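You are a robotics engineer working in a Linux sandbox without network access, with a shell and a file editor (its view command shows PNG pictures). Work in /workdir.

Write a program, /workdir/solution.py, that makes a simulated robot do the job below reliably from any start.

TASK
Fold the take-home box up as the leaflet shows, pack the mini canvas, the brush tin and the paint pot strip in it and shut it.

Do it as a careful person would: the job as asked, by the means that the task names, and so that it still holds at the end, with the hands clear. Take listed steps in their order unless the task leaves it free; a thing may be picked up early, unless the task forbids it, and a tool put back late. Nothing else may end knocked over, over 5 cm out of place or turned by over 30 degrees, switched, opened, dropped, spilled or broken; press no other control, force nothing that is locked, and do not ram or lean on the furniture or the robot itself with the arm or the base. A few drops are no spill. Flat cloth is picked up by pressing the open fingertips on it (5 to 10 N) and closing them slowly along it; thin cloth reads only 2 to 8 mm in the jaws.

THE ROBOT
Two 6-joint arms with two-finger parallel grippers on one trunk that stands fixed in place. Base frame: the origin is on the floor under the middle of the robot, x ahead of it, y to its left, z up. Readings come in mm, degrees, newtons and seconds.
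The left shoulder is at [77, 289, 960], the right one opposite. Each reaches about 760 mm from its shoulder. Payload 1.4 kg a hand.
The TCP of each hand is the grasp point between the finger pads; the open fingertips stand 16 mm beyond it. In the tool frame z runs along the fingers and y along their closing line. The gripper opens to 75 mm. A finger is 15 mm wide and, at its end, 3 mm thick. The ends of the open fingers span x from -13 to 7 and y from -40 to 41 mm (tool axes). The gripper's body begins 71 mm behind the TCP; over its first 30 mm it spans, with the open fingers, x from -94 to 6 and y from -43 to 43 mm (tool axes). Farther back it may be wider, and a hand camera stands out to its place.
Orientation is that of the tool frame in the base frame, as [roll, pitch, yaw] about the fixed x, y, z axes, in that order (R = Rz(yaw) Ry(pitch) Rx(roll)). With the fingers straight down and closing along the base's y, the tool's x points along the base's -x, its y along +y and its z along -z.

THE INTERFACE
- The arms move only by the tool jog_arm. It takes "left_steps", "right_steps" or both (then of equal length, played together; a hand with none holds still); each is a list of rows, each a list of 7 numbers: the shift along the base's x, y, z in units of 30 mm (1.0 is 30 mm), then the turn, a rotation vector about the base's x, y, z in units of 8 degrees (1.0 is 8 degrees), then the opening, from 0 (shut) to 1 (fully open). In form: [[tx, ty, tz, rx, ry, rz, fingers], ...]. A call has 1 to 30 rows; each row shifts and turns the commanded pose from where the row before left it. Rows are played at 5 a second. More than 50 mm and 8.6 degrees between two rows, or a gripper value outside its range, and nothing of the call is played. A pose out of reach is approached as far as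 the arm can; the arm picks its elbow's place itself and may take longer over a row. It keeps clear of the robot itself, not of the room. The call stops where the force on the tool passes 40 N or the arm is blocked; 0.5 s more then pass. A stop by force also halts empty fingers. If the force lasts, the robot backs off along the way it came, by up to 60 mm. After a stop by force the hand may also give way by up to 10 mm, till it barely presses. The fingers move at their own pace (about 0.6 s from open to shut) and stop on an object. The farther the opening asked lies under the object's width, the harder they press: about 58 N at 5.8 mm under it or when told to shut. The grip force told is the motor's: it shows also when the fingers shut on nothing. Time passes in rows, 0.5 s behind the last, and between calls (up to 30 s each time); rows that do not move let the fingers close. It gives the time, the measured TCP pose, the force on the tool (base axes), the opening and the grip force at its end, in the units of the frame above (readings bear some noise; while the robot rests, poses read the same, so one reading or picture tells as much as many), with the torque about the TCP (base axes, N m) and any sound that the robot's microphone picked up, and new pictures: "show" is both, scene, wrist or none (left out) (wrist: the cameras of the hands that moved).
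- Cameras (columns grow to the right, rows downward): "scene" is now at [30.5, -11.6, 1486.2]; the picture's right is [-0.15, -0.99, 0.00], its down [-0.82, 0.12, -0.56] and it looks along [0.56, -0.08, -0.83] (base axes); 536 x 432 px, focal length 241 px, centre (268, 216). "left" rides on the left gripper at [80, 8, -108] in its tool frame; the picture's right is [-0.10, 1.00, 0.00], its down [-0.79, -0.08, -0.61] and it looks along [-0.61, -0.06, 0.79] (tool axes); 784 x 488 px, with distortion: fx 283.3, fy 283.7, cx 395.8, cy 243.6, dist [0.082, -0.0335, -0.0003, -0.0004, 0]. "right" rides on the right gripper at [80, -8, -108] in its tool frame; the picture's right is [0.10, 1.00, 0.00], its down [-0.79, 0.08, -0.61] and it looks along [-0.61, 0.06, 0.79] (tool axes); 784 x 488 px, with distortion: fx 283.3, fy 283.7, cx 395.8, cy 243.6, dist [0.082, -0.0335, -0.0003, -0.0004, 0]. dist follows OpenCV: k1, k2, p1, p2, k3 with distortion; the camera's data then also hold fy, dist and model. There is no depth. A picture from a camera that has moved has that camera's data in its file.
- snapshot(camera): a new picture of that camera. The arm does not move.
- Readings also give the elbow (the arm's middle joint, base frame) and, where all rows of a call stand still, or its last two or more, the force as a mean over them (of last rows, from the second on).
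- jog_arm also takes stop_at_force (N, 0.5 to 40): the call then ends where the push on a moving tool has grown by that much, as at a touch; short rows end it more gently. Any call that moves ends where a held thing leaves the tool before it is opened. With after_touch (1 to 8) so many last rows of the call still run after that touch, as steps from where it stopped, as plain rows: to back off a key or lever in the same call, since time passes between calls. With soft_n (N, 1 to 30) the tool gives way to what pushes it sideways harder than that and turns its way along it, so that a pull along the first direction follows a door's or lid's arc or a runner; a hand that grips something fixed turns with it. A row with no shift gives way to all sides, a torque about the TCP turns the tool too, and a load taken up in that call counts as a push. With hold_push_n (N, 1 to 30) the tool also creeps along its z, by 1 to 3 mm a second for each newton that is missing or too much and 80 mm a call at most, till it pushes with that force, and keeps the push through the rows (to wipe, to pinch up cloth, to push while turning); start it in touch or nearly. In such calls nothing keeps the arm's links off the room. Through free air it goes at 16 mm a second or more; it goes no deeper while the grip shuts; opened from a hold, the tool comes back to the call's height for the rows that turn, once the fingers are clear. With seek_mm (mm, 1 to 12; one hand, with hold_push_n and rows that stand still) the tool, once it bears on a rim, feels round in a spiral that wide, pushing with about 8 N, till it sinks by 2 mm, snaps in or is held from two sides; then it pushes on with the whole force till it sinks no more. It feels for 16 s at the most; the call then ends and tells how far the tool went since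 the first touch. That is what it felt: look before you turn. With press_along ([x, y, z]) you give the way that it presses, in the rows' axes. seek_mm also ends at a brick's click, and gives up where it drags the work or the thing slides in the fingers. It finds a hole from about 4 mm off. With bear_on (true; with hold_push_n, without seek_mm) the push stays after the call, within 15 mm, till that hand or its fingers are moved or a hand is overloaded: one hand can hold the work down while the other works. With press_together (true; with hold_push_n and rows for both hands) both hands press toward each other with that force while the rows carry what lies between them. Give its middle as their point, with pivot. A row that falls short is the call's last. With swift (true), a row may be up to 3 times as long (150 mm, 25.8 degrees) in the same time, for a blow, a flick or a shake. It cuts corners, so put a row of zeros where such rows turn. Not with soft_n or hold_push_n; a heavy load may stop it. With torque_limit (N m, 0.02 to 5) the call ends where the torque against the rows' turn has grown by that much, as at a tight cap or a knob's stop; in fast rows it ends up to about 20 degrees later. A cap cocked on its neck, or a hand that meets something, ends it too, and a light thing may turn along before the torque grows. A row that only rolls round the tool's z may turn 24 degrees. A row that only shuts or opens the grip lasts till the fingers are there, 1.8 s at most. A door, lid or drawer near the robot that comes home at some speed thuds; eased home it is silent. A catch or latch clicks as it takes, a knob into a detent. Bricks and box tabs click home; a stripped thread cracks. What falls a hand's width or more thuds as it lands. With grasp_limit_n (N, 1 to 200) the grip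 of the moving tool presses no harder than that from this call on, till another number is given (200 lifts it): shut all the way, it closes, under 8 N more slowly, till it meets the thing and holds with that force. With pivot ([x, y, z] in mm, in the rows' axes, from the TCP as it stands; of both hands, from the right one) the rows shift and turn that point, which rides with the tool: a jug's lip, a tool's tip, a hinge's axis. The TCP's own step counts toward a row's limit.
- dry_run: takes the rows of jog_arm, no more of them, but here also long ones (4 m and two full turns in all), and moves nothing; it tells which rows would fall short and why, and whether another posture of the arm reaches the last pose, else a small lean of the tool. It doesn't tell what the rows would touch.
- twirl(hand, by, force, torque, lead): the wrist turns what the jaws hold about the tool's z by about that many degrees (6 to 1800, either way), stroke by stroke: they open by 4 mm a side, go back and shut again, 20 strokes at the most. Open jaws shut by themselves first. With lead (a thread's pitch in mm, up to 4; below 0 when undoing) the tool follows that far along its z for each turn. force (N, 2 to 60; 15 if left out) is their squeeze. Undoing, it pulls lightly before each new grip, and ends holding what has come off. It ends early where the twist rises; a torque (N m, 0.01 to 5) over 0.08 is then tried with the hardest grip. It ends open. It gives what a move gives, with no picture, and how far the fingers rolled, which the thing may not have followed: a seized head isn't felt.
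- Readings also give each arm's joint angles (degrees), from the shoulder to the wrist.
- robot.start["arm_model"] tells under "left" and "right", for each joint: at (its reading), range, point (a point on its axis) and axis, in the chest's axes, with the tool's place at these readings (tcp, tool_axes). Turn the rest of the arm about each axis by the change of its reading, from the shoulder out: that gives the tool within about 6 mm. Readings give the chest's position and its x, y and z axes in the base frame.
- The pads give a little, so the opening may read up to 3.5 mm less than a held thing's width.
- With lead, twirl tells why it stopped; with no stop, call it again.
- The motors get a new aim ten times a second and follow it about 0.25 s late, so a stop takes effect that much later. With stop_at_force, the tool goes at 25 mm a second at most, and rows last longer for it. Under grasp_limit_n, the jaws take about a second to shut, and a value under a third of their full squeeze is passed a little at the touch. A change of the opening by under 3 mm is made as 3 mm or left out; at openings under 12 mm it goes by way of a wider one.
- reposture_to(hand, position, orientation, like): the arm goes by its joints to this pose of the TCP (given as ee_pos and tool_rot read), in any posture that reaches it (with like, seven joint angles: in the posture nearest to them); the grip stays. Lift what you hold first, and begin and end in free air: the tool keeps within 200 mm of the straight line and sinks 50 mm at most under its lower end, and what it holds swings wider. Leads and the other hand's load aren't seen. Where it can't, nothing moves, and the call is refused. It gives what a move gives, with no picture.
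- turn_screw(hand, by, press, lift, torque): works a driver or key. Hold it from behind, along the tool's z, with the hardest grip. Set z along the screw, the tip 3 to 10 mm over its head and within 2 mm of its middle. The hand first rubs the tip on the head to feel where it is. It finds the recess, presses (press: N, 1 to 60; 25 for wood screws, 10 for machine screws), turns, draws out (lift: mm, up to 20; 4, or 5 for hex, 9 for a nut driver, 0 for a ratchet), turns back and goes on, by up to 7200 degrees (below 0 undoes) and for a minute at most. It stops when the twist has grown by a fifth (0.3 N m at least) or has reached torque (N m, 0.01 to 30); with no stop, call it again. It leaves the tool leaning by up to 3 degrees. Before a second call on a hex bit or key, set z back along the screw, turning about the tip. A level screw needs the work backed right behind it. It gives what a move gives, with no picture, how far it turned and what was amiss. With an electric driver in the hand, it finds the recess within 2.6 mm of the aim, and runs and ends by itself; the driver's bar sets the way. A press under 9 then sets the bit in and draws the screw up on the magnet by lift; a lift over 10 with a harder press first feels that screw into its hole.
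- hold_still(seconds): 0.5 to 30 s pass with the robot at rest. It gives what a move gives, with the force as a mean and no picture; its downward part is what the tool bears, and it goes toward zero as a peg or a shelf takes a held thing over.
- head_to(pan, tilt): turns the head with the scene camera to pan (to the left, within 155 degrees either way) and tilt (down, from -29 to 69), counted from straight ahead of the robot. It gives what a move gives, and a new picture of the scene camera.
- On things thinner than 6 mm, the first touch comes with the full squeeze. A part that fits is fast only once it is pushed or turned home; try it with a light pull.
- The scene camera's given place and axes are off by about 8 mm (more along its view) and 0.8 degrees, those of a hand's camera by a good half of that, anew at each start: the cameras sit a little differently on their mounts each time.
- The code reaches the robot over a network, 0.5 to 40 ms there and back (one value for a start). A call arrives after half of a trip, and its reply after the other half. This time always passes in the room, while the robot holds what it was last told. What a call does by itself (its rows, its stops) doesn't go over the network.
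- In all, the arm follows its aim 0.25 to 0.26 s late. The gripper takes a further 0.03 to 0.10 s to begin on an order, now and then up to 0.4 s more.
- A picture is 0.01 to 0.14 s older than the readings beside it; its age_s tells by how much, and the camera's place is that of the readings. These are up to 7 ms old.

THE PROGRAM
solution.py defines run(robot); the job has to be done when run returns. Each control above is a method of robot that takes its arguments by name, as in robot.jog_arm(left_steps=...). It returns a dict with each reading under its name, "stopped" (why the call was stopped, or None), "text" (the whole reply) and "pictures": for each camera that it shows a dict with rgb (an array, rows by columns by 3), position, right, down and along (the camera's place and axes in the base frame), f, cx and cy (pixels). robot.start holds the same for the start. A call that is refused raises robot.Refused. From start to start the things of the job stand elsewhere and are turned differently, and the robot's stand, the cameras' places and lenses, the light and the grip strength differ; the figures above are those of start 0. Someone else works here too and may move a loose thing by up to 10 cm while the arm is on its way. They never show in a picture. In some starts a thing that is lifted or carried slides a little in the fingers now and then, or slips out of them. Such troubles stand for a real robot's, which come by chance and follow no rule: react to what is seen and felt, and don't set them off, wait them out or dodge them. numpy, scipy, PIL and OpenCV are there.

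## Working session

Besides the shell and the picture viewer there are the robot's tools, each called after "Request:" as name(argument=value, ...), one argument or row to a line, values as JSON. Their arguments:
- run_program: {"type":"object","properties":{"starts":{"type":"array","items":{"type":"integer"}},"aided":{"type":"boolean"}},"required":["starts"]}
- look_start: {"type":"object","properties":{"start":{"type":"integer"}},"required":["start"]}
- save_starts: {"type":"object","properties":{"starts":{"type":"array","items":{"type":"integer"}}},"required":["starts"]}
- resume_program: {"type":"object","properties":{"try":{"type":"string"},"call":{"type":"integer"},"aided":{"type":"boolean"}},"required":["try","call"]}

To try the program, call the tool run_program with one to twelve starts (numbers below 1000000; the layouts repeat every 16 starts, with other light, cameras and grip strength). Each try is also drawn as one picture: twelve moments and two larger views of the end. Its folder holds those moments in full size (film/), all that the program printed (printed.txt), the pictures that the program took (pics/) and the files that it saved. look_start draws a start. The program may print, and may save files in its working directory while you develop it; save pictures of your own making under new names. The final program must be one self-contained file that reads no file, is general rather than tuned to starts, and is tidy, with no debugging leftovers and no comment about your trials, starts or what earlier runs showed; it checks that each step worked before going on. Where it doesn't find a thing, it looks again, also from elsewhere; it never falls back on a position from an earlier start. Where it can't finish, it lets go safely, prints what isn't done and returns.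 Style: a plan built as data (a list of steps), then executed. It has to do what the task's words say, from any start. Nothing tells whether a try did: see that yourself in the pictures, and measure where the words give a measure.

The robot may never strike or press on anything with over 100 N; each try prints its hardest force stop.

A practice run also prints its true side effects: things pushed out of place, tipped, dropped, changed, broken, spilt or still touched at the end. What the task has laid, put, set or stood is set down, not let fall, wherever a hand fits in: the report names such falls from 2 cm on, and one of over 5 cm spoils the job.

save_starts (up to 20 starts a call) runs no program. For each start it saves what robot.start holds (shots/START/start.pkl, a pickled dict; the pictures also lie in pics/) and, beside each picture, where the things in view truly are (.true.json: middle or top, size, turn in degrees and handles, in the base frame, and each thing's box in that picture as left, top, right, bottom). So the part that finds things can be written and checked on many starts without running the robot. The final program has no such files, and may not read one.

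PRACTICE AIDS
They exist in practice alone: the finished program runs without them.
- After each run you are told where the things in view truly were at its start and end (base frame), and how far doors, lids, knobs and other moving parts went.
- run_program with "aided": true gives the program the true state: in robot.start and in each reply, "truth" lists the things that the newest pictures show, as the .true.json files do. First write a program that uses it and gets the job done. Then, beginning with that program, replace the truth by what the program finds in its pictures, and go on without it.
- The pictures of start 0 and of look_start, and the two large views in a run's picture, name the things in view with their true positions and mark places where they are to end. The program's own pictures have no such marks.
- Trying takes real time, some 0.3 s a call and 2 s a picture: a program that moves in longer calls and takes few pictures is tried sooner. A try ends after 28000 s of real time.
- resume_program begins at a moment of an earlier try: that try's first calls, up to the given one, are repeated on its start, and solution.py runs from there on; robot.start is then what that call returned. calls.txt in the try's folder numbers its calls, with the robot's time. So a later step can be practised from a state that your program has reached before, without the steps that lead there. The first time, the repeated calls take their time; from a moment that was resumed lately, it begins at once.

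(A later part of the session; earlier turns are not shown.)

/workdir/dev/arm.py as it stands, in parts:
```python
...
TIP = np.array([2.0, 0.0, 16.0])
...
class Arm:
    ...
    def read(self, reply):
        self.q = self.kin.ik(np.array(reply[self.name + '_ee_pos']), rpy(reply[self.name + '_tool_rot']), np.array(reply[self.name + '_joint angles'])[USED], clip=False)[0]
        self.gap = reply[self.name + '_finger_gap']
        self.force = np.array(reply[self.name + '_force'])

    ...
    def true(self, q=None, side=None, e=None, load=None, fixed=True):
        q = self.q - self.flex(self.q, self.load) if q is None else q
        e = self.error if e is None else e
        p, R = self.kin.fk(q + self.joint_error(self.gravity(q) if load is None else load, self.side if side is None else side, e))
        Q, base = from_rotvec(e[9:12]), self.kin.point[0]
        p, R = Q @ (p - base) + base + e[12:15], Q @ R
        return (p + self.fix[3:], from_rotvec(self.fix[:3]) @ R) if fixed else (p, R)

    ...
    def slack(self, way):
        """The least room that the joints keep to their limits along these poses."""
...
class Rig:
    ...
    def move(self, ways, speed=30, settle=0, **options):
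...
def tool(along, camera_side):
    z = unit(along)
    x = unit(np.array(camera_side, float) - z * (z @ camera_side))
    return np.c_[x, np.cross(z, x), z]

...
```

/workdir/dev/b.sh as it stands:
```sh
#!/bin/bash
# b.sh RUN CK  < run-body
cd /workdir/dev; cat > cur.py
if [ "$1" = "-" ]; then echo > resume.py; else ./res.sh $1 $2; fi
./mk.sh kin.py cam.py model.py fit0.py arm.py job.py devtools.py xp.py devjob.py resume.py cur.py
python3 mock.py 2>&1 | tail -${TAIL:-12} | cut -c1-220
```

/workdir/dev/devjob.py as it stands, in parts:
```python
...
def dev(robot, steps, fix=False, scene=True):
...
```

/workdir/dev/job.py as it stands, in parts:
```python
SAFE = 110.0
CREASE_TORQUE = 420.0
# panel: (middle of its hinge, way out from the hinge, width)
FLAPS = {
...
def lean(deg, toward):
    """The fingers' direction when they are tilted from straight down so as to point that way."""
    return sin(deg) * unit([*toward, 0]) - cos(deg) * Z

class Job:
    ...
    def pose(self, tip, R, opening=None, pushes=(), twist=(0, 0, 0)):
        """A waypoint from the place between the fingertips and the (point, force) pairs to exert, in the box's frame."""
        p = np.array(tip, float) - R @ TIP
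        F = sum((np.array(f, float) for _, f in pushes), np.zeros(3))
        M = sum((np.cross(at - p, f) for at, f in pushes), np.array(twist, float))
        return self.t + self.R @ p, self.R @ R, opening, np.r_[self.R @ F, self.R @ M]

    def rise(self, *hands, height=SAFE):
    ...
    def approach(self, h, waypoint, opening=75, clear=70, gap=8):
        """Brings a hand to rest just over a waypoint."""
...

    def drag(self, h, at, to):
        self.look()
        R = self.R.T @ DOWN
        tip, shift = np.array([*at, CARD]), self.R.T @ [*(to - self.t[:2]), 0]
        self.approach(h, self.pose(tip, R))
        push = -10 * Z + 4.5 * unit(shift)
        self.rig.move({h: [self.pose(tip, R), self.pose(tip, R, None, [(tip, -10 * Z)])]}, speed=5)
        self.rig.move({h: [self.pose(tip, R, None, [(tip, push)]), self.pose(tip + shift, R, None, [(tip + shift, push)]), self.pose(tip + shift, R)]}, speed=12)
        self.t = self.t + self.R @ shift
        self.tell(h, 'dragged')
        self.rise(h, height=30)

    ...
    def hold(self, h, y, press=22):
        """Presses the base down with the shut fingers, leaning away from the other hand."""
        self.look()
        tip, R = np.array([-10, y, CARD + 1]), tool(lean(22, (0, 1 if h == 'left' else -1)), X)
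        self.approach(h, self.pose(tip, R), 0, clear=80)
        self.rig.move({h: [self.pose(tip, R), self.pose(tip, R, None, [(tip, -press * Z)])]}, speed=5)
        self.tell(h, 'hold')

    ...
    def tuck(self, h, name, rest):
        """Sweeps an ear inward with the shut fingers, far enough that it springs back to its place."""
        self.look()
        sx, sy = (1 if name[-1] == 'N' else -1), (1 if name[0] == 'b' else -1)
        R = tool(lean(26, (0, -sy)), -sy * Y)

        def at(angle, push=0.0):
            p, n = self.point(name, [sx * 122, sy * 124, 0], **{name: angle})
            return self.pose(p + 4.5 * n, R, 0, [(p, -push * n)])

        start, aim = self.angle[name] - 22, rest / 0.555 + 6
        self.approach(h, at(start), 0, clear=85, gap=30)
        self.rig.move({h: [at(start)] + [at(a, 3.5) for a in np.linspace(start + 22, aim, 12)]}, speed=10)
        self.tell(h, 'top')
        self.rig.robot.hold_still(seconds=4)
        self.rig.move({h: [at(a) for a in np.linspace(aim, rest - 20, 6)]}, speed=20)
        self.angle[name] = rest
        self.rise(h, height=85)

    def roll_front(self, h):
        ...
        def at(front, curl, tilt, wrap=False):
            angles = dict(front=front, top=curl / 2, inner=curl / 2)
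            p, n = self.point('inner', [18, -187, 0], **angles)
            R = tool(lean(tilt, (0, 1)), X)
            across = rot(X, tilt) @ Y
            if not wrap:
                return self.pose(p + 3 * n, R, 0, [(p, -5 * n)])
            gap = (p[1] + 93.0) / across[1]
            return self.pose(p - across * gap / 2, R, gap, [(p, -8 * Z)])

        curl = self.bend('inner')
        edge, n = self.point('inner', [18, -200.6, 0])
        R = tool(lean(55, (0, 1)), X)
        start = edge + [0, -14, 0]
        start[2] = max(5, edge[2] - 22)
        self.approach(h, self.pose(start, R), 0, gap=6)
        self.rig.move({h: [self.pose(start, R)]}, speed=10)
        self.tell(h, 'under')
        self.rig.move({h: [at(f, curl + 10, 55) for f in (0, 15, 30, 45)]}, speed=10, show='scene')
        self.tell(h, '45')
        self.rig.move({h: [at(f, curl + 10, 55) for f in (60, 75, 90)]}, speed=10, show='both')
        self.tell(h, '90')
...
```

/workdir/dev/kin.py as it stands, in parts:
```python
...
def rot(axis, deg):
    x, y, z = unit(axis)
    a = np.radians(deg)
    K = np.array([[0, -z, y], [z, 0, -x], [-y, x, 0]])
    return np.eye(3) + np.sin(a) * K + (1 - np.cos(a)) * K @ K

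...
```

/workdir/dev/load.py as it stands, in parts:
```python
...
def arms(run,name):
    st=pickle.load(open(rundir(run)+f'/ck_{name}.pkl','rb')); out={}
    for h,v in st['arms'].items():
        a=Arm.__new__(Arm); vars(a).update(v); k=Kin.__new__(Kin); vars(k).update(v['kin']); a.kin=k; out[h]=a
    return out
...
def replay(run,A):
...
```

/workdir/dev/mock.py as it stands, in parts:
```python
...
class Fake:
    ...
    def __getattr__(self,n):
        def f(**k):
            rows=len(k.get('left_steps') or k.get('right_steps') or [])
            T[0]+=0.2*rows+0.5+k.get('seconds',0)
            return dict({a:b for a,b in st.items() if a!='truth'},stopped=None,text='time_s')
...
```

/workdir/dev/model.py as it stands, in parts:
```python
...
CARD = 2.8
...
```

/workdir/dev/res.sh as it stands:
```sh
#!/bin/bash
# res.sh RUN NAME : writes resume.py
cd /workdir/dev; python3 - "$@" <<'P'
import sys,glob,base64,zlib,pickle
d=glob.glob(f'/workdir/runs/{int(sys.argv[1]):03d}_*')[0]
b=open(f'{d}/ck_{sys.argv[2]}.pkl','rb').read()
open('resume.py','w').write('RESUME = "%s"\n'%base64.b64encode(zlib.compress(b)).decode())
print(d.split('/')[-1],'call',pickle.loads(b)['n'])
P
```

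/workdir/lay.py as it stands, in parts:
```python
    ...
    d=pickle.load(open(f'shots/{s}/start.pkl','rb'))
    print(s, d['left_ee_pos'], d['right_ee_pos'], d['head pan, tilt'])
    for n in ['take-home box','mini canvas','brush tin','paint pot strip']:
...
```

```bash
cd /workdir/dev; python3 - <<'E'
s=open('job.py').read()
s=s.replace('''    def drag(self''','''    def easiest(self, h, plan, choices):
        """The first of the choices whose waypoints the arm reaches with room to spare."""
        slacks = []
        for choice in choices:
            way = plan(choice)
            slacks.append(self.rig.arm[h].slack(way[::max(1, len(way) // 4)] + way[-1:]))
            if slacks[-1] > 6:
                break
        print('   choice', np.argmax(slacks), round(max(slacks)))
        return choices[int(np.argmax(slacks))]

    def drag(self''')
s=s.replace('''        tip, R = np.array([-10, y, CARD + 1]), tool(lean(22, (0, 1 if h == 'left' else -1)), X)
''','''        tip, toward = np.array([0, y, CARD + 1]), 1 if h == 'left' else -1
        R = self.easiest(h, lambda R: [self.pose(tip + z * Z, R) for z in (0, 90)], [rot(Y, k) @ tool(lean(22, (0, toward)), X) for k in (0, 10, 20, 30)])
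''')
s=s.replace('''        R = tool(lean(26, (0, -sy)), -sy * Y)

        def at(angle, push=0.0):''','''
        def at(angle, push=0.0, R=None):''')
s=s.replace('''        start, aim = self.angle[name] - 22, rest / 0.555 + 6
        self.approach(h, at(start), 0, clear=85, gap=30)
        self.rig.move({h: [at(start)] + [at(a, 3.5) for a in np.linspace(start + 22, aim, 12)]}, speed=10)''','''        start, aim = self.angle[name] - 22, rest / 0.555 + 6
        R = self.easiest(h, lambda R: [at(a, 0, R) for a in (start, 90, aim)], [rot(Y, k) @ tool(lean(26, (0, -sy)), -sy * Y) for k in (0, 10, 20, 30)])
        self.approach(h, at(start, 0, R), 0, clear=70, gap=30)
        self.rig.move({h: [at(start, 0, R)] + [at(a, 3.5, R) for a in np.linspace(start + 22, aim, 12)]}, speed=10)''')
s=s.replace("[at(a) for a in np.linspace(aim, rest - 20, 6)]","[at(a, 0, R) for a in np.linspace(aim, rest - 20, 6)]").replace("self.rise(h, height=85)","self.rise(h, height=70)")
s=s.replace('''            R = tool(lean(tilt, (0, 1)), X)
''','''            R = rot(X, tilt) @ upright
''').replace('''        R = tool(lean(55, (0, 1)), X)
        start = edge''','''        upright = self.easiest(h, lambda R: [self.pose([18, -88, 20], R)], [rot(Y, k) @ tool(-Z, X) for k in (0, 10, 20, 30)])
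        R = rot(X, 55) @ upright
        start = edge''')
open('job.py','w').write(s)
E
TAIL=30 ./b.sh 27 n <<'E'
STEPS=[('drag','right',(10,0),(395,-190)),('crease','right','inner',50),('ck','i'),('park','right'),('hold','left',-70),('tuck','right','bearN',82),('tuck','right','bearF',82),('release','left'),('hold','right',35),('tuck','left','fearN',82),('tuck','left','fearF',82),('ck','e'),('roll_front','left'),('ck','r')]
def run(robot):
    dev(robot, STEPS)
E
```

```text
027_start3 call 87
stroke inner from -0 to 44 tilt 44 lean 0 side -1 score 8
stroke inner from 24 to 94 tilt 48 lean 0 side -1 score 8
   choice 0 30
   choice 0 28
   choice 0 31
   choice 0 41
  near: ('hold', 'right', 35) [('r fing bearF', 10)]
   choice 3 -17
Traceback (most recent call last):
  File "/workdir/dev/mock.py", line 60, in <module>
    t=time.time(); G['run'](Fake()); print(f'mock ok: sim {T[0]:.0f}s cpu {time.time()-t:.1f}s')
                   ~~~~~~~~^^^^^^^^
  File "solution.py", line 928, in run
    dev(robot, STEPS)
    ~~~^^^^^^^^^^^^^^
  File "solution.py", line 920, in dev
    getattr(job, step[0])(*step[1:])
    ~~~~~~~~~~~~~~~~~~~~~^^^^^^^^^^^
  File "solution.py", line 726, in tuck
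    self.approach(h, at(start, 0, R), 0, clear=70, gap=30)
    ~~~~~~~~~~~~~^^^^^^^^^^^^^^^^^^^^^^^^^^^^^^^^^^^^^^^^^
  File "solution.py", line 587, in approach
    self.rig.swing({h: (np.r_[p[:2], max(p[2] + gap, TABLE + clear + 16)], R, opening)})
    ~~~~~~~~~~~~~~^^^^^^^^^^^^^^^^^^^^^^^^^^^^^^^^^^^^^^^^^^^^^^^^^^^^^^^^^^^^^^^^^^^^^^
  File "solution.py", line 482, in swing
    raise Trouble(f'the {h} hand cannot reach {np.round(p)} {q}')
x.Trouble: the left hand cannot reach [287. -52. 816.] [ 53.5  19.6 143.9 -25.2  89.9 134. ]
```

```bash
cd /workdir/dev; python3 - <<'E'
s=open('job.py').read()
s=s.replace("return self.pose(p + 4.5 * n, R, 0, [(p, -push * n)])","return self.pose(p - (FINGER_END @ R.T @ n).min() * n, R, 0, [(p, -push * n)])")
s=s.replace("[rot(Y, k) @ tool(lean(26, (0, -sy)), -sy * Y) for k in (0, 10, 20, 30)]","[rot(Y, k) @ tool(lean(26, (0, -sy)), side) for k in (0, 10, 20, 30) for side in (-sy * Y, sy * Y)]")
s=s.replace("SAFE = 110.0\n","SAFE = 110.0\nFINGER_END = np.array([(x, s * y, z) for x, y, z in ((5, 3, 0), (-5, 3, 0), (5, 5, -18), (-23, 5, -18)) for s in (1, -1)], float)\n")
open('job.py','w').write(s)
E
TAIL=30 ./b.sh 27 n <<'E'
STEPS=[('drag','right',(10,0),(395,-190)),('crease','right','inner',50),('ck','i'),('park','right'),('hold','left',-70),('tuck','right','bearN',82),('tuck','right','bearF',82),('release','left'),('hold','right',30),('tuck','left','fearN',82),('tuck','left','fearF',82),('ck','e'),('roll_front','left'),('ck','r')]
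def run(robot):
    dev(robot, STEPS)
E
```

```text
027_start3 call 87
stroke inner from -0 to 44 tilt 44 lean 0 side -1 score 8
stroke inner from 24 to 94 tilt 48 lean 0 side -1 score 8
   choice 0 30
   choice 0 25
   choice 0 31
   choice 0 42
  near: ('hold', 'right', 30) [('r body bearF', 11)]
   choice 1 58
   choice 3 26
   choice 1 32

mock ok: sim 156s cpu 1.4s
```

Request:
resume_program(
  try="027_start3",
  call=87,
  aided=true,
)

```text
start 3: the program ran to its end; ended at 430 s after 79 calls; force stops 1, the hardest at 40 N; side effects: kit box is still touched; picture: runs/028_start3/film.png
truly, at the start (base frame, mm): take-home box middle [417.0, -124.0, 731.0], turned 177.0 degrees; mini canvas middle [399.0, 162.0, 738.0], turned -160.0 degrees; take-home box inside top [417.0, -126.0, 733.0], turned 177.0 degrees; brush tin middle [417.0, 246.0, 738.0], turned 3.0 degrees; paint pot strip middle [281.0, 88.0, 739.0], turned -134.0 degrees; take-home box inner wall middle [427.0, 54.0, 731.0], turned to -0.0 degrees (shut 90.0, open 0.0); take-home box right side middle [304.0, -118.0, 731.0], turned to 0.0 degrees (shut 90.0, open 0.0); take-home box wall top middle [425.0, 24.0, 731.0], turned to -0.0 degrees (shut 90.0, open 0.0); take-home box right front ear middle [311.0, 0.0, 731.0], turned to -0.0 degrees (shut 90.0, open 0.0); take-home box front wall middle [423.0, -6.0, 731.0], turned to -0.0 degrees (shut 90.0, open 0.0); take-home box right back ear middle [298.0, -235.0, 731.0], turned to 0.0 degrees (shut 90.0, open 0.0); take-home box back wall middle [411.0, -242.0, 731.0], turned to -0.0 degrees (shut 90.0, open 0.0); take-home box left front ear middle [536.0, -12.0, 731.0], turned to -0.0 degrees (shut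 90.0, open 0.0); take-home box left side middle [530.0, -130.0, 731.0], turned to 0.0 degrees (shut 90.0, open 0.0); box leaflet middle [657.0, 44.0, 863.0], turned -90.0 degrees; take-home box right lid wing middle [302.0, -353.0, 731.0], turned to 0.0 degrees (shut 90.0, open 0.0)
truly, at the end (base frame, mm): take-home box middle [402.0, -191.0, 731.0], turned 173.0 degrees; mini canvas middle [399.0, 162.0, 738.0], turned -160.0 degrees; take-home box inside top [402.0, -193.0, 733.0], turned 173.0 degrees; brush tin middle [417.0, 246.0, 738.0], turned 3.0 degrees; paint pot strip middle [281.0, 88.0, 739.0], turned -134.0 degrees; take-home box front wall middle [417.0, -74.0, 731.0], turned to -0.0 degrees (shut 90.0, open 0.0); take-home box wall top middle [420.0, -44.0, 732.0], turned to -0.0 degrees (shut 90.0, open 0.0); take-home box right front ear middle [321.0, -63.0, 756.0], turned to -1.0 degrees (shut 90.0, open 0.0); take-home box inner wall middle [423.0, -24.0, 752.0], turned to 50.7 degrees (shut 90.0, open 0.0); take-home box left back ear middle [455.0, -288.0, 764.0], turned to 87.4 degrees (shut 90.0, open 0.0); take-home box back wall middle [388.0, -309.0, 731.0], turned to 0.1 degrees (shut 90.0, open 0.0); take-home box right back ear middle [324.0, -266.0, 767.0], turned to 98.7 degrees (shut 90.0, open 0.0); take-home box left side middle [494.0, -202.0, 757.0], turned to 77.0 degrees (shut 90.0, open 0.0); take-home box right side middle [307.0, -180.0, 756.0], turned to 69.1 degrees (shut 90.0, open 0.0); take-home box left front ear middle [508.0, -86.0, 757.0], turned to 0.7 degrees (shut 90.0, open 0.0); take-home box lid middle [375.0, -421.0, 732.0], turned to -0.1 degrees (shut 90.0, open 0.0)
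truly, parts that move: take-home box inner wall turns from 90 (shut) to 0 (open) degrees: -0 at the start, -0.1 to 98.8 on the way, 50.7 at the end; take-home box right side turns from 90 (shut) to 0 (open) degrees: 0 at the start, 0 to 135.9 on the way, 69.1 at the end; take-home box wall top turns from 90 (shut) to 0 (open) degrees: -0 at the start, -0.8 to 10 on the way, -0 at the end; take-home box right front ear turns from 90 (shut) to 0 (open) degrees: -0 at the start, -3.7 to 0.4 on the way, -1 at the end; take-home box front wall turns from 90 (shut) to 0 (open) degrees: -0 at the start, -0.2 to 0.9 on the way, -0 at the end; take-home box right back ear turns from 90 (shut) to 0 (open) degrees: 0 at the start, -3.6 to 170.2 on the way, 98.7 at the end; take-home box back wall turns from 90 (shut) to 0 (open) degrees: -0 at the start, -0.1 to 0.5 on the way, 0.1 at the end; take-home box left front ear turns from 90 (shut) to 0 (open) degrees: -0 at the start, -0.1 to 0.7 on the way, 0.7 at the end
.1 e=2,-5,-1/-0,1,1 F=-1,-3,19 g=53.3/0 [401,-191,732|173,0] sideN=76.6 sideF=75.3 fearN=-0.9 bearN=-0.9 inner=29.1
stroke inner from 29 to 104 tilt 48 lean 0 side -1 score 8
113 top r 20.1,-139.6,21.2 e=1,-0,-1/-0,1,1 F=-0,-1,21 g=43.5/0 [402,-191,732|173,0] sideN=76.6 sideF=75.3 fearN=-0.9 bearN=-0.9 top=9.2 inner=98.7
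CKPT i 115
   choice 0 22
121 hold l -1.1,-72.4,0.3 e=-1,-2,-3/-1,0,-0 F=1,1,18 g=0.0/38 [402,-191,731|173,0] sideN=76.6 sideF=75.3 fearN=-0.9 bearN=-0.9 top=0.4 inner=55.7
   choice 0 24
125 top r 98.6,54.2,37.4 e=23,-4,-4/-2,-5,2 F=-2,1,-1 g=0.0/35 [402,-191,731|173,0] sideN=56.2 sideF=75.3 fearN=-0.9 bearN=170.2 top=0.4 inner=55.7
   choice 0 30
132 top r -89.6,57.9,46.7 e=-14,-0,5/-1,3,0 F=5,1,1 g=0.0/35 [402,-191,731|173,0] sideN=61.1 sideF=60.2 fearN=-0.9 bearN=98.8 bearF=150.0 top=0.4 inner=55.6
   choice 0 42
143 hold r -1.1,31.6,2.8 e=-1,1,-1/1,0,-0 F=1,-0,28 g=0.0/36 [402,-191,731|173,0] sideN=61.1 sideF=62.6 fearN=-0.8 bearN=98.8 bearF=87.4 top=0.4 inner=55.6
   choice 1 58
147 top l 97.3,-50.0,41.3 e=11,7,-1/2,-2,-1 F=-1,-0,2 g=0.0/36 [402,-191,731|173,0] sideN=70.7 sideF=62.6 fearN=-1.1 bearN=98.7 bearF=87.4 top=0.4 inner=55.6
   choice 5 42
154 top l -103.9,-49.1,54.6 e=-17,8,12/3,4,1 F=4,-4,0 g=0.0/35 [402,-191,731|173,0] sideN=69.1 sideF=77.0 fearN=-1.1 fearF=0.7 bearN=98.7 bearF=87.4 top=0.3 inner=55.6
CKPT e 157
   choice 1 29
161 under l 11.8,-195.4,24.2 e=-6,-1,5/-1,1,0 F=3,-1,2 g=0.0/35 [402,-191,731|173,0] sideN=69.1 sideF=77.0 fearN=-1.1 fearF=0.7 bearN=98.7 bearF=87.4 top=0.3 inner=55.6
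162 45 l 26.6,-114.9,75.6 e=8,7,-5/-0,-1,-2 F=-1,-1,-1 g=0.0/35 [402,-191,731|173,0] sideN=69.1 sideF=77.0 fearN=-1.1 fearF=0.7 bearN=98.7 bearF=87.4 front=0.9 top=0.5 inner=55.7
163 90 l 27.2,-63.9,58.2 e=9,-6,-20/-3,-2,0 F=3,-2,1 g=0.0/35 [402,-191,731|173,0] sideN=69.1 sideF=77.0 fearN=-1.1 fearF=0.7 bearN=98.7 bearF=87.4 front=0.9 top=0.5 inner=55.7
164 flat l 34.5,-98.8,13.5 e=16,-25,-34/-7,-3,1 F=4,-2,1 g=48.2/0 [402,-191,731|173,0] sideN=69.1 sideF=77.0 fearN=-1.1 fearF=0.7 bearN=98.7 bearF=87.4 inner=50.7
165 down l 13.8,-80.3,17.8 e=-4,-4,-15/-1,1,0 F=2,-3,4 g=34.2/0 [402,-191,731|173,0] sideN=69.1 sideF=77.0 fearN=-1.0 fearF=0.7 bearN=98.7 bearF=87.4 inner=50.7
166 shut l 23.5,-93.5,3.1 e=5,-5,-16/-2,-2,0 F=-4,5,2 g=9.0/0 [402,-191,731|173,0] sideN=69.1 sideF=77.0 fearN=-1.0 fearF=0.7 bearN=98.7 bearF=87.4 inner=50.7
CKPT r 166
[402,-191,731|173,0] sideN=69.1 sideF=77.0 fearN=-1.0 fearF=0.7 bearN=98.7 bearF=87.4 inner=50.7
```

```bash
cd /workdir; head -8 runs/028_start3/printed.txt | cut -c1-200; ls runs/028_start3/pics runs/028_start3/film | tr '\n' ' '; cd dev; python3 - <<'E'
exec(open('load.py').read())
A=arms(27,'n')
for d,b,a in replay(28,A):
    if 143<=d['n']<=157 and 'left_ee_pos' in d:
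        p,R=A['left'].true(); print(d['n'],d['call'],len(d['kw'].get('left_steps',[])),(b[0].T@(p+R@TIP-b[1])).round(),(b[0].T@A['left'].force).round(),{k:a[k] for k in ('sideN','sideF','fearN','fearF')})
E
```

```text
94 dragged r 6.1,16.6,2.7 e=-6,-4,-0/0,1,0 F=-1,-3,1 g=75.0/0 [400,-170,731|173,0] sideN=76.7 sideF=75.5 fearN=-0.9 bearN=-0.9
stroke inner from -0 to 44 tilt 44 lean 0 side -1 score 8
101 top r 21.0,-170.8,21.8 e=1,-2,-1/-0,0,0 F=0,0,21 g=47.2/7 [401,-173,732|173,0] sideN=76.6 sideF=75.4 fearN=-0.9 bearN=-0.9 top=3.6 inner=45.0
stroke inner from 22 to 90 tilt 48 lean 0 side -1 score 8
107 top r 19.9,-167.5,24.1 e=2,-5,-1/-0,1,1 F=-1,-3,19 g=53.3/0 [401,-191,732|173,0] sideN=76.6 sideF=75.3 fearN=-0.9 bearN=-0.9 inner=29.1
stroke inner from 29 to 104 tilt 48 lean 0 side -1 score 8
113 top r 20.1,-139.6,21.2 e=1,-0,-1/-0,1,1 F=-0,-1,21 g=43.5/0 [402,-191,732|173,0] sideN=76.6 sideF=75.3 fearN=-0.9 bearN=-0.9 top=9.2 inner=98.7
CKPT i 115
runs/028_start3/film: 00_56s.png 01_77s.png 02_96s.png 03_124s.png 04_158s.png 05_193s.png 06_230s.png 07_262s.png 08_317s.png 09_397s.png 10_426s.png 11_430s.png  runs/028_start3/pics: 120_scene.json 120_scene.png 203_scene.json 203_scene.png 204_left.json 204_left.png 204_scene.json 204_scene.png 205_left.json 205_left.png 205_scene.json 205_scene.png 206_left.json 206_left.png 206_scene.json 206_scene.png 207_left.json 207_left.png 207_scene.json 207_scene.png 143 jog_arm 0 [ 179. -474.  149.] [-3. -0.  1.] {'sideN': 61.1, 'sideF': 62.6, 'fearN': -0.8, 'fearF': -0.1}
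144 jog_arm 16 [ 124. -115.   72.] [ 3. -2.  0.] {'sideN': 61.1, 'sideF': 62.6, 'fearN': -0.8, 'fearF': -0.1}
145 jog_arm 5 [ 129. -119.   44.] [-1.  1.  1.] {'sideN': 61.1, 'sideF': 62.6, 'fearN': -0.8, 'fearF': -0.1}
146 jog_arm 4 [ 126. -115.   49.] [ 2. -2. -0.] {'sideN': 61.1, 'sideF': 62.6, 'fearN': -0.8, 'fearF': -0.1}
147 jog_arm 25 [ 99. -50.  41.] [-1. -0.  2.] {'sideN': 70.7, 'sideF': 62.6, 'fearN': -1.1, 'fearF': -0.1}
148 hold_still 0 [ 99. -51.  40.] [-1.  0.  2.] {'sideN': 69.1, 'sideF': 62.6, 'fearN': -1.1, 'fearF': -0.1}
149 jog_arm 6 [  85. -128.   41.] [-2.  2. -0.] {'sideN': 69.1, 'sideF': 62.6, 'fearN': -1.1, 'fearF': -0.1}
150 jog_arm 1 [  78. -121.   73.] [ 1. -0. -1.] {'sideN': 69.1, 'sideF': 62.6, 'fearN': -1.1, 'fearF': -0.1}
151 jog_arm 8 [-136. -116.   77.] [ 6. -3. -1.] {'sideN': 69.1, 'sideF': 62.6, 'fearN': -1.1, 'fearF': -0.1}
152 jog_arm 5 [-131. -120.   44.] [ 3. -2.  0.] {'sideN': 69.1, 'sideF': 62.6, 'fearN': -1.1, 'fearF': -0.1}
153 jog_arm 5 [-131. -118.   49.] [-1. -1. -1.] {'sideN': 69.1, 'sideF': 62.6, 'fearN': -1.1, 'fearF': -0.1}
154 jog_arm 25 [-105.  -49.   55.] [ 4. -4.  0.] {'sideN': 69.1, 'sideF': 77.0, 'fearN': -1.1, 'fearF': 0.7}
155 hold_still 0 [-105.  -49.   55.] [ 4. -4.  0.] {'sideN': 69.1, 'sideF': 77.0, 'fearN': -1.1, 'fearF': 0.7}
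156 jog_arm 6 [ -90. -129.   46.] [ 1. -2.  0.] {'sideN': 69.1, 'sideF': 77.0, 'fearN': -1.1, 'fearF': 0.7}
157 jog_arm 2 [ -90. -128.   71.] [ 1. -0. -1.] {'sideN': 69.1, 'sideF': 77.0, 'fearN': -1.1, 'fearF': 0.7}
```

```bash
cd /workdir; ls; ls dev; wc -l dev/*.py; cat dev/b.sh; cat dev/model.py
```

```text
__pycache__
dev
lay.py
pics
runs
shots
solution.py
start0
arm.py
b.sh
base0.py
cal5.pkl
cam.py
cur.py
devjob.py
devtools.py
e1.py
e2.py
e3.py
e4.py
e5.py
e6.py
e7.py
fit0.py
job.py
kin.py
load.py
mk.sh
mock.py
model.py
r1.py
r2.py
r3.py
res.sh
resume.py
sheet.py
t1.py
t10.py
t11.py
t2.py
t3.py
t4.py
t5.py
t6.py
t7.py
t8.py
t9.py
xp.py
  283 dev/arm.py
   85 dev/base0.py
   40 dev/cam.py
    3 dev/cur.py
   39 dev/devjob.py
   59 dev/devtools.py
   16 dev/e1.py
   29 dev/e2.py
   53 dev/e3.py
   26 dev/e4.py
   25 dev/e5.py
   31 dev/e6.py
   34 dev/e7.py
   99 dev/fit0.py
  235 dev/job.py
   70 dev/kin.py
   26 dev/load.py
   60 dev/mock.py
   40 dev/model.py
   34 dev/r1.py
    7 dev/r2.py
   15 dev/r3.py
    1 dev/resume.py
   24 dev/sheet.py
   16 dev/t1.py
    9 dev/t10.py
   12 dev/t11.py
   32 dev/t2.py
   12 dev/t3.py
   13 dev/t4.py
   18 dev/t5.py
   29 dev/t6.py
   31 dev/t7.py
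   21 dev/t8.py
   37 dev/t9.py
   60 dev/xp.py
 1624 total
#!/bin/bash
# b.sh RUN CK  < run-body
cd /workdir/dev; cat > cur.py
if [ "$1" = "-" ]; then echo > resume.py; else ./res.sh $1 $2; fi
./mk.sh kin.py cam.py model.py fit0.py arm.py job.py devtools.py xp.py devjob.py resume.py cur.py
python3 mock.py 2>&1 | tail -${TAIL:-12} | cut -c1-220
TABLE = 730.0
CARD = 2.8

def mirrored(half):
    return half + [(-x, y) for x, y in half[::-1]]

def make_panels():
    """name: (parent, hinge point, hinge axis, outline in the flat blank)."""
    p = {
        'base': (None, (0, 0), (0, 0), mirrored([(86.4, -91.6), (86.4, 91.6)])),
        'front': ('base', (0, -91.6), (-1, 0), mirrored([(87.4, -144.6), (87.4, -91.6)])),
        'top': ('front', (0, -144.6), (-1, 0), mirrored([(83.3, -151.4), (83.3, -144.6)])),
        'inner': ('top', (0, -151.4), (-1, 0), mirrored([(30.8, -200.6), (31.5, -203.4), (63.8, -203.4), (64.5, -200.6), (81, -200.6), (83.3, -151.4)])),
        'back': ('base', (0, 91.6), (1, 0), mirrored([(87, 91.6), (87, 144.4)])),
        'lid': ('back', (0, 144.4), (1, 0), mirrored([(82.5, 144.4), (82.5, 316)])),
        'flap': ('lid', (0, 316), (1, 0), mirrored([(76.5, 316), (66, 361)])),
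    }
    for n, s in (('N', 1), ('F', -1)):
        def half(points):
            return [(s * x, y) for x, y in points][::s]
        p['side' + n] = ('base', (s * 86.4, 0), (0, -s), half([(86.4, -88), (139.7, -88), (139.7, 88), (86.4, 88)]))
        p['fear' + n] = ('side' + n, (0, -88.2), (-1, 0), half([(89, -147.2), (128.5, -147.2), (138, -126.5), (138, -88), (89, -88)]))
        p['bear' + n] = ('side' + n, (0, 88.2), (1, 0), half([(89, 88), (138, 88), (138, 126), (128.5, 146.5), (89, 146.5)]))
        p['wing' + n] = ('lid', (s * 82.5, 0), (0, -s), half([(82.5, 147.5), (99.5, 155.5), (113, 172), (126, 197), (126, 287), (82.5, 309)]))
    return p

PANELS = make_panels()

def frames(angles):
    """Where each panel's flat coordinates lie in the box's frame: name -> (R, t)."""
    out = {}
    for name, (parent, point, axis, _) in PANELS.items():
        if parent is None:
            out[name] = (np.eye(3), np.zeros(3))
            continue
        R, t = out[parent]
        Q = rot([*axis, 0], angles.get(name, 0.0))
        h = np.array([*point, CARD / 2])
        out[name] = (R @ Q, R @ (h - Q @ h) + t)
    return out
```

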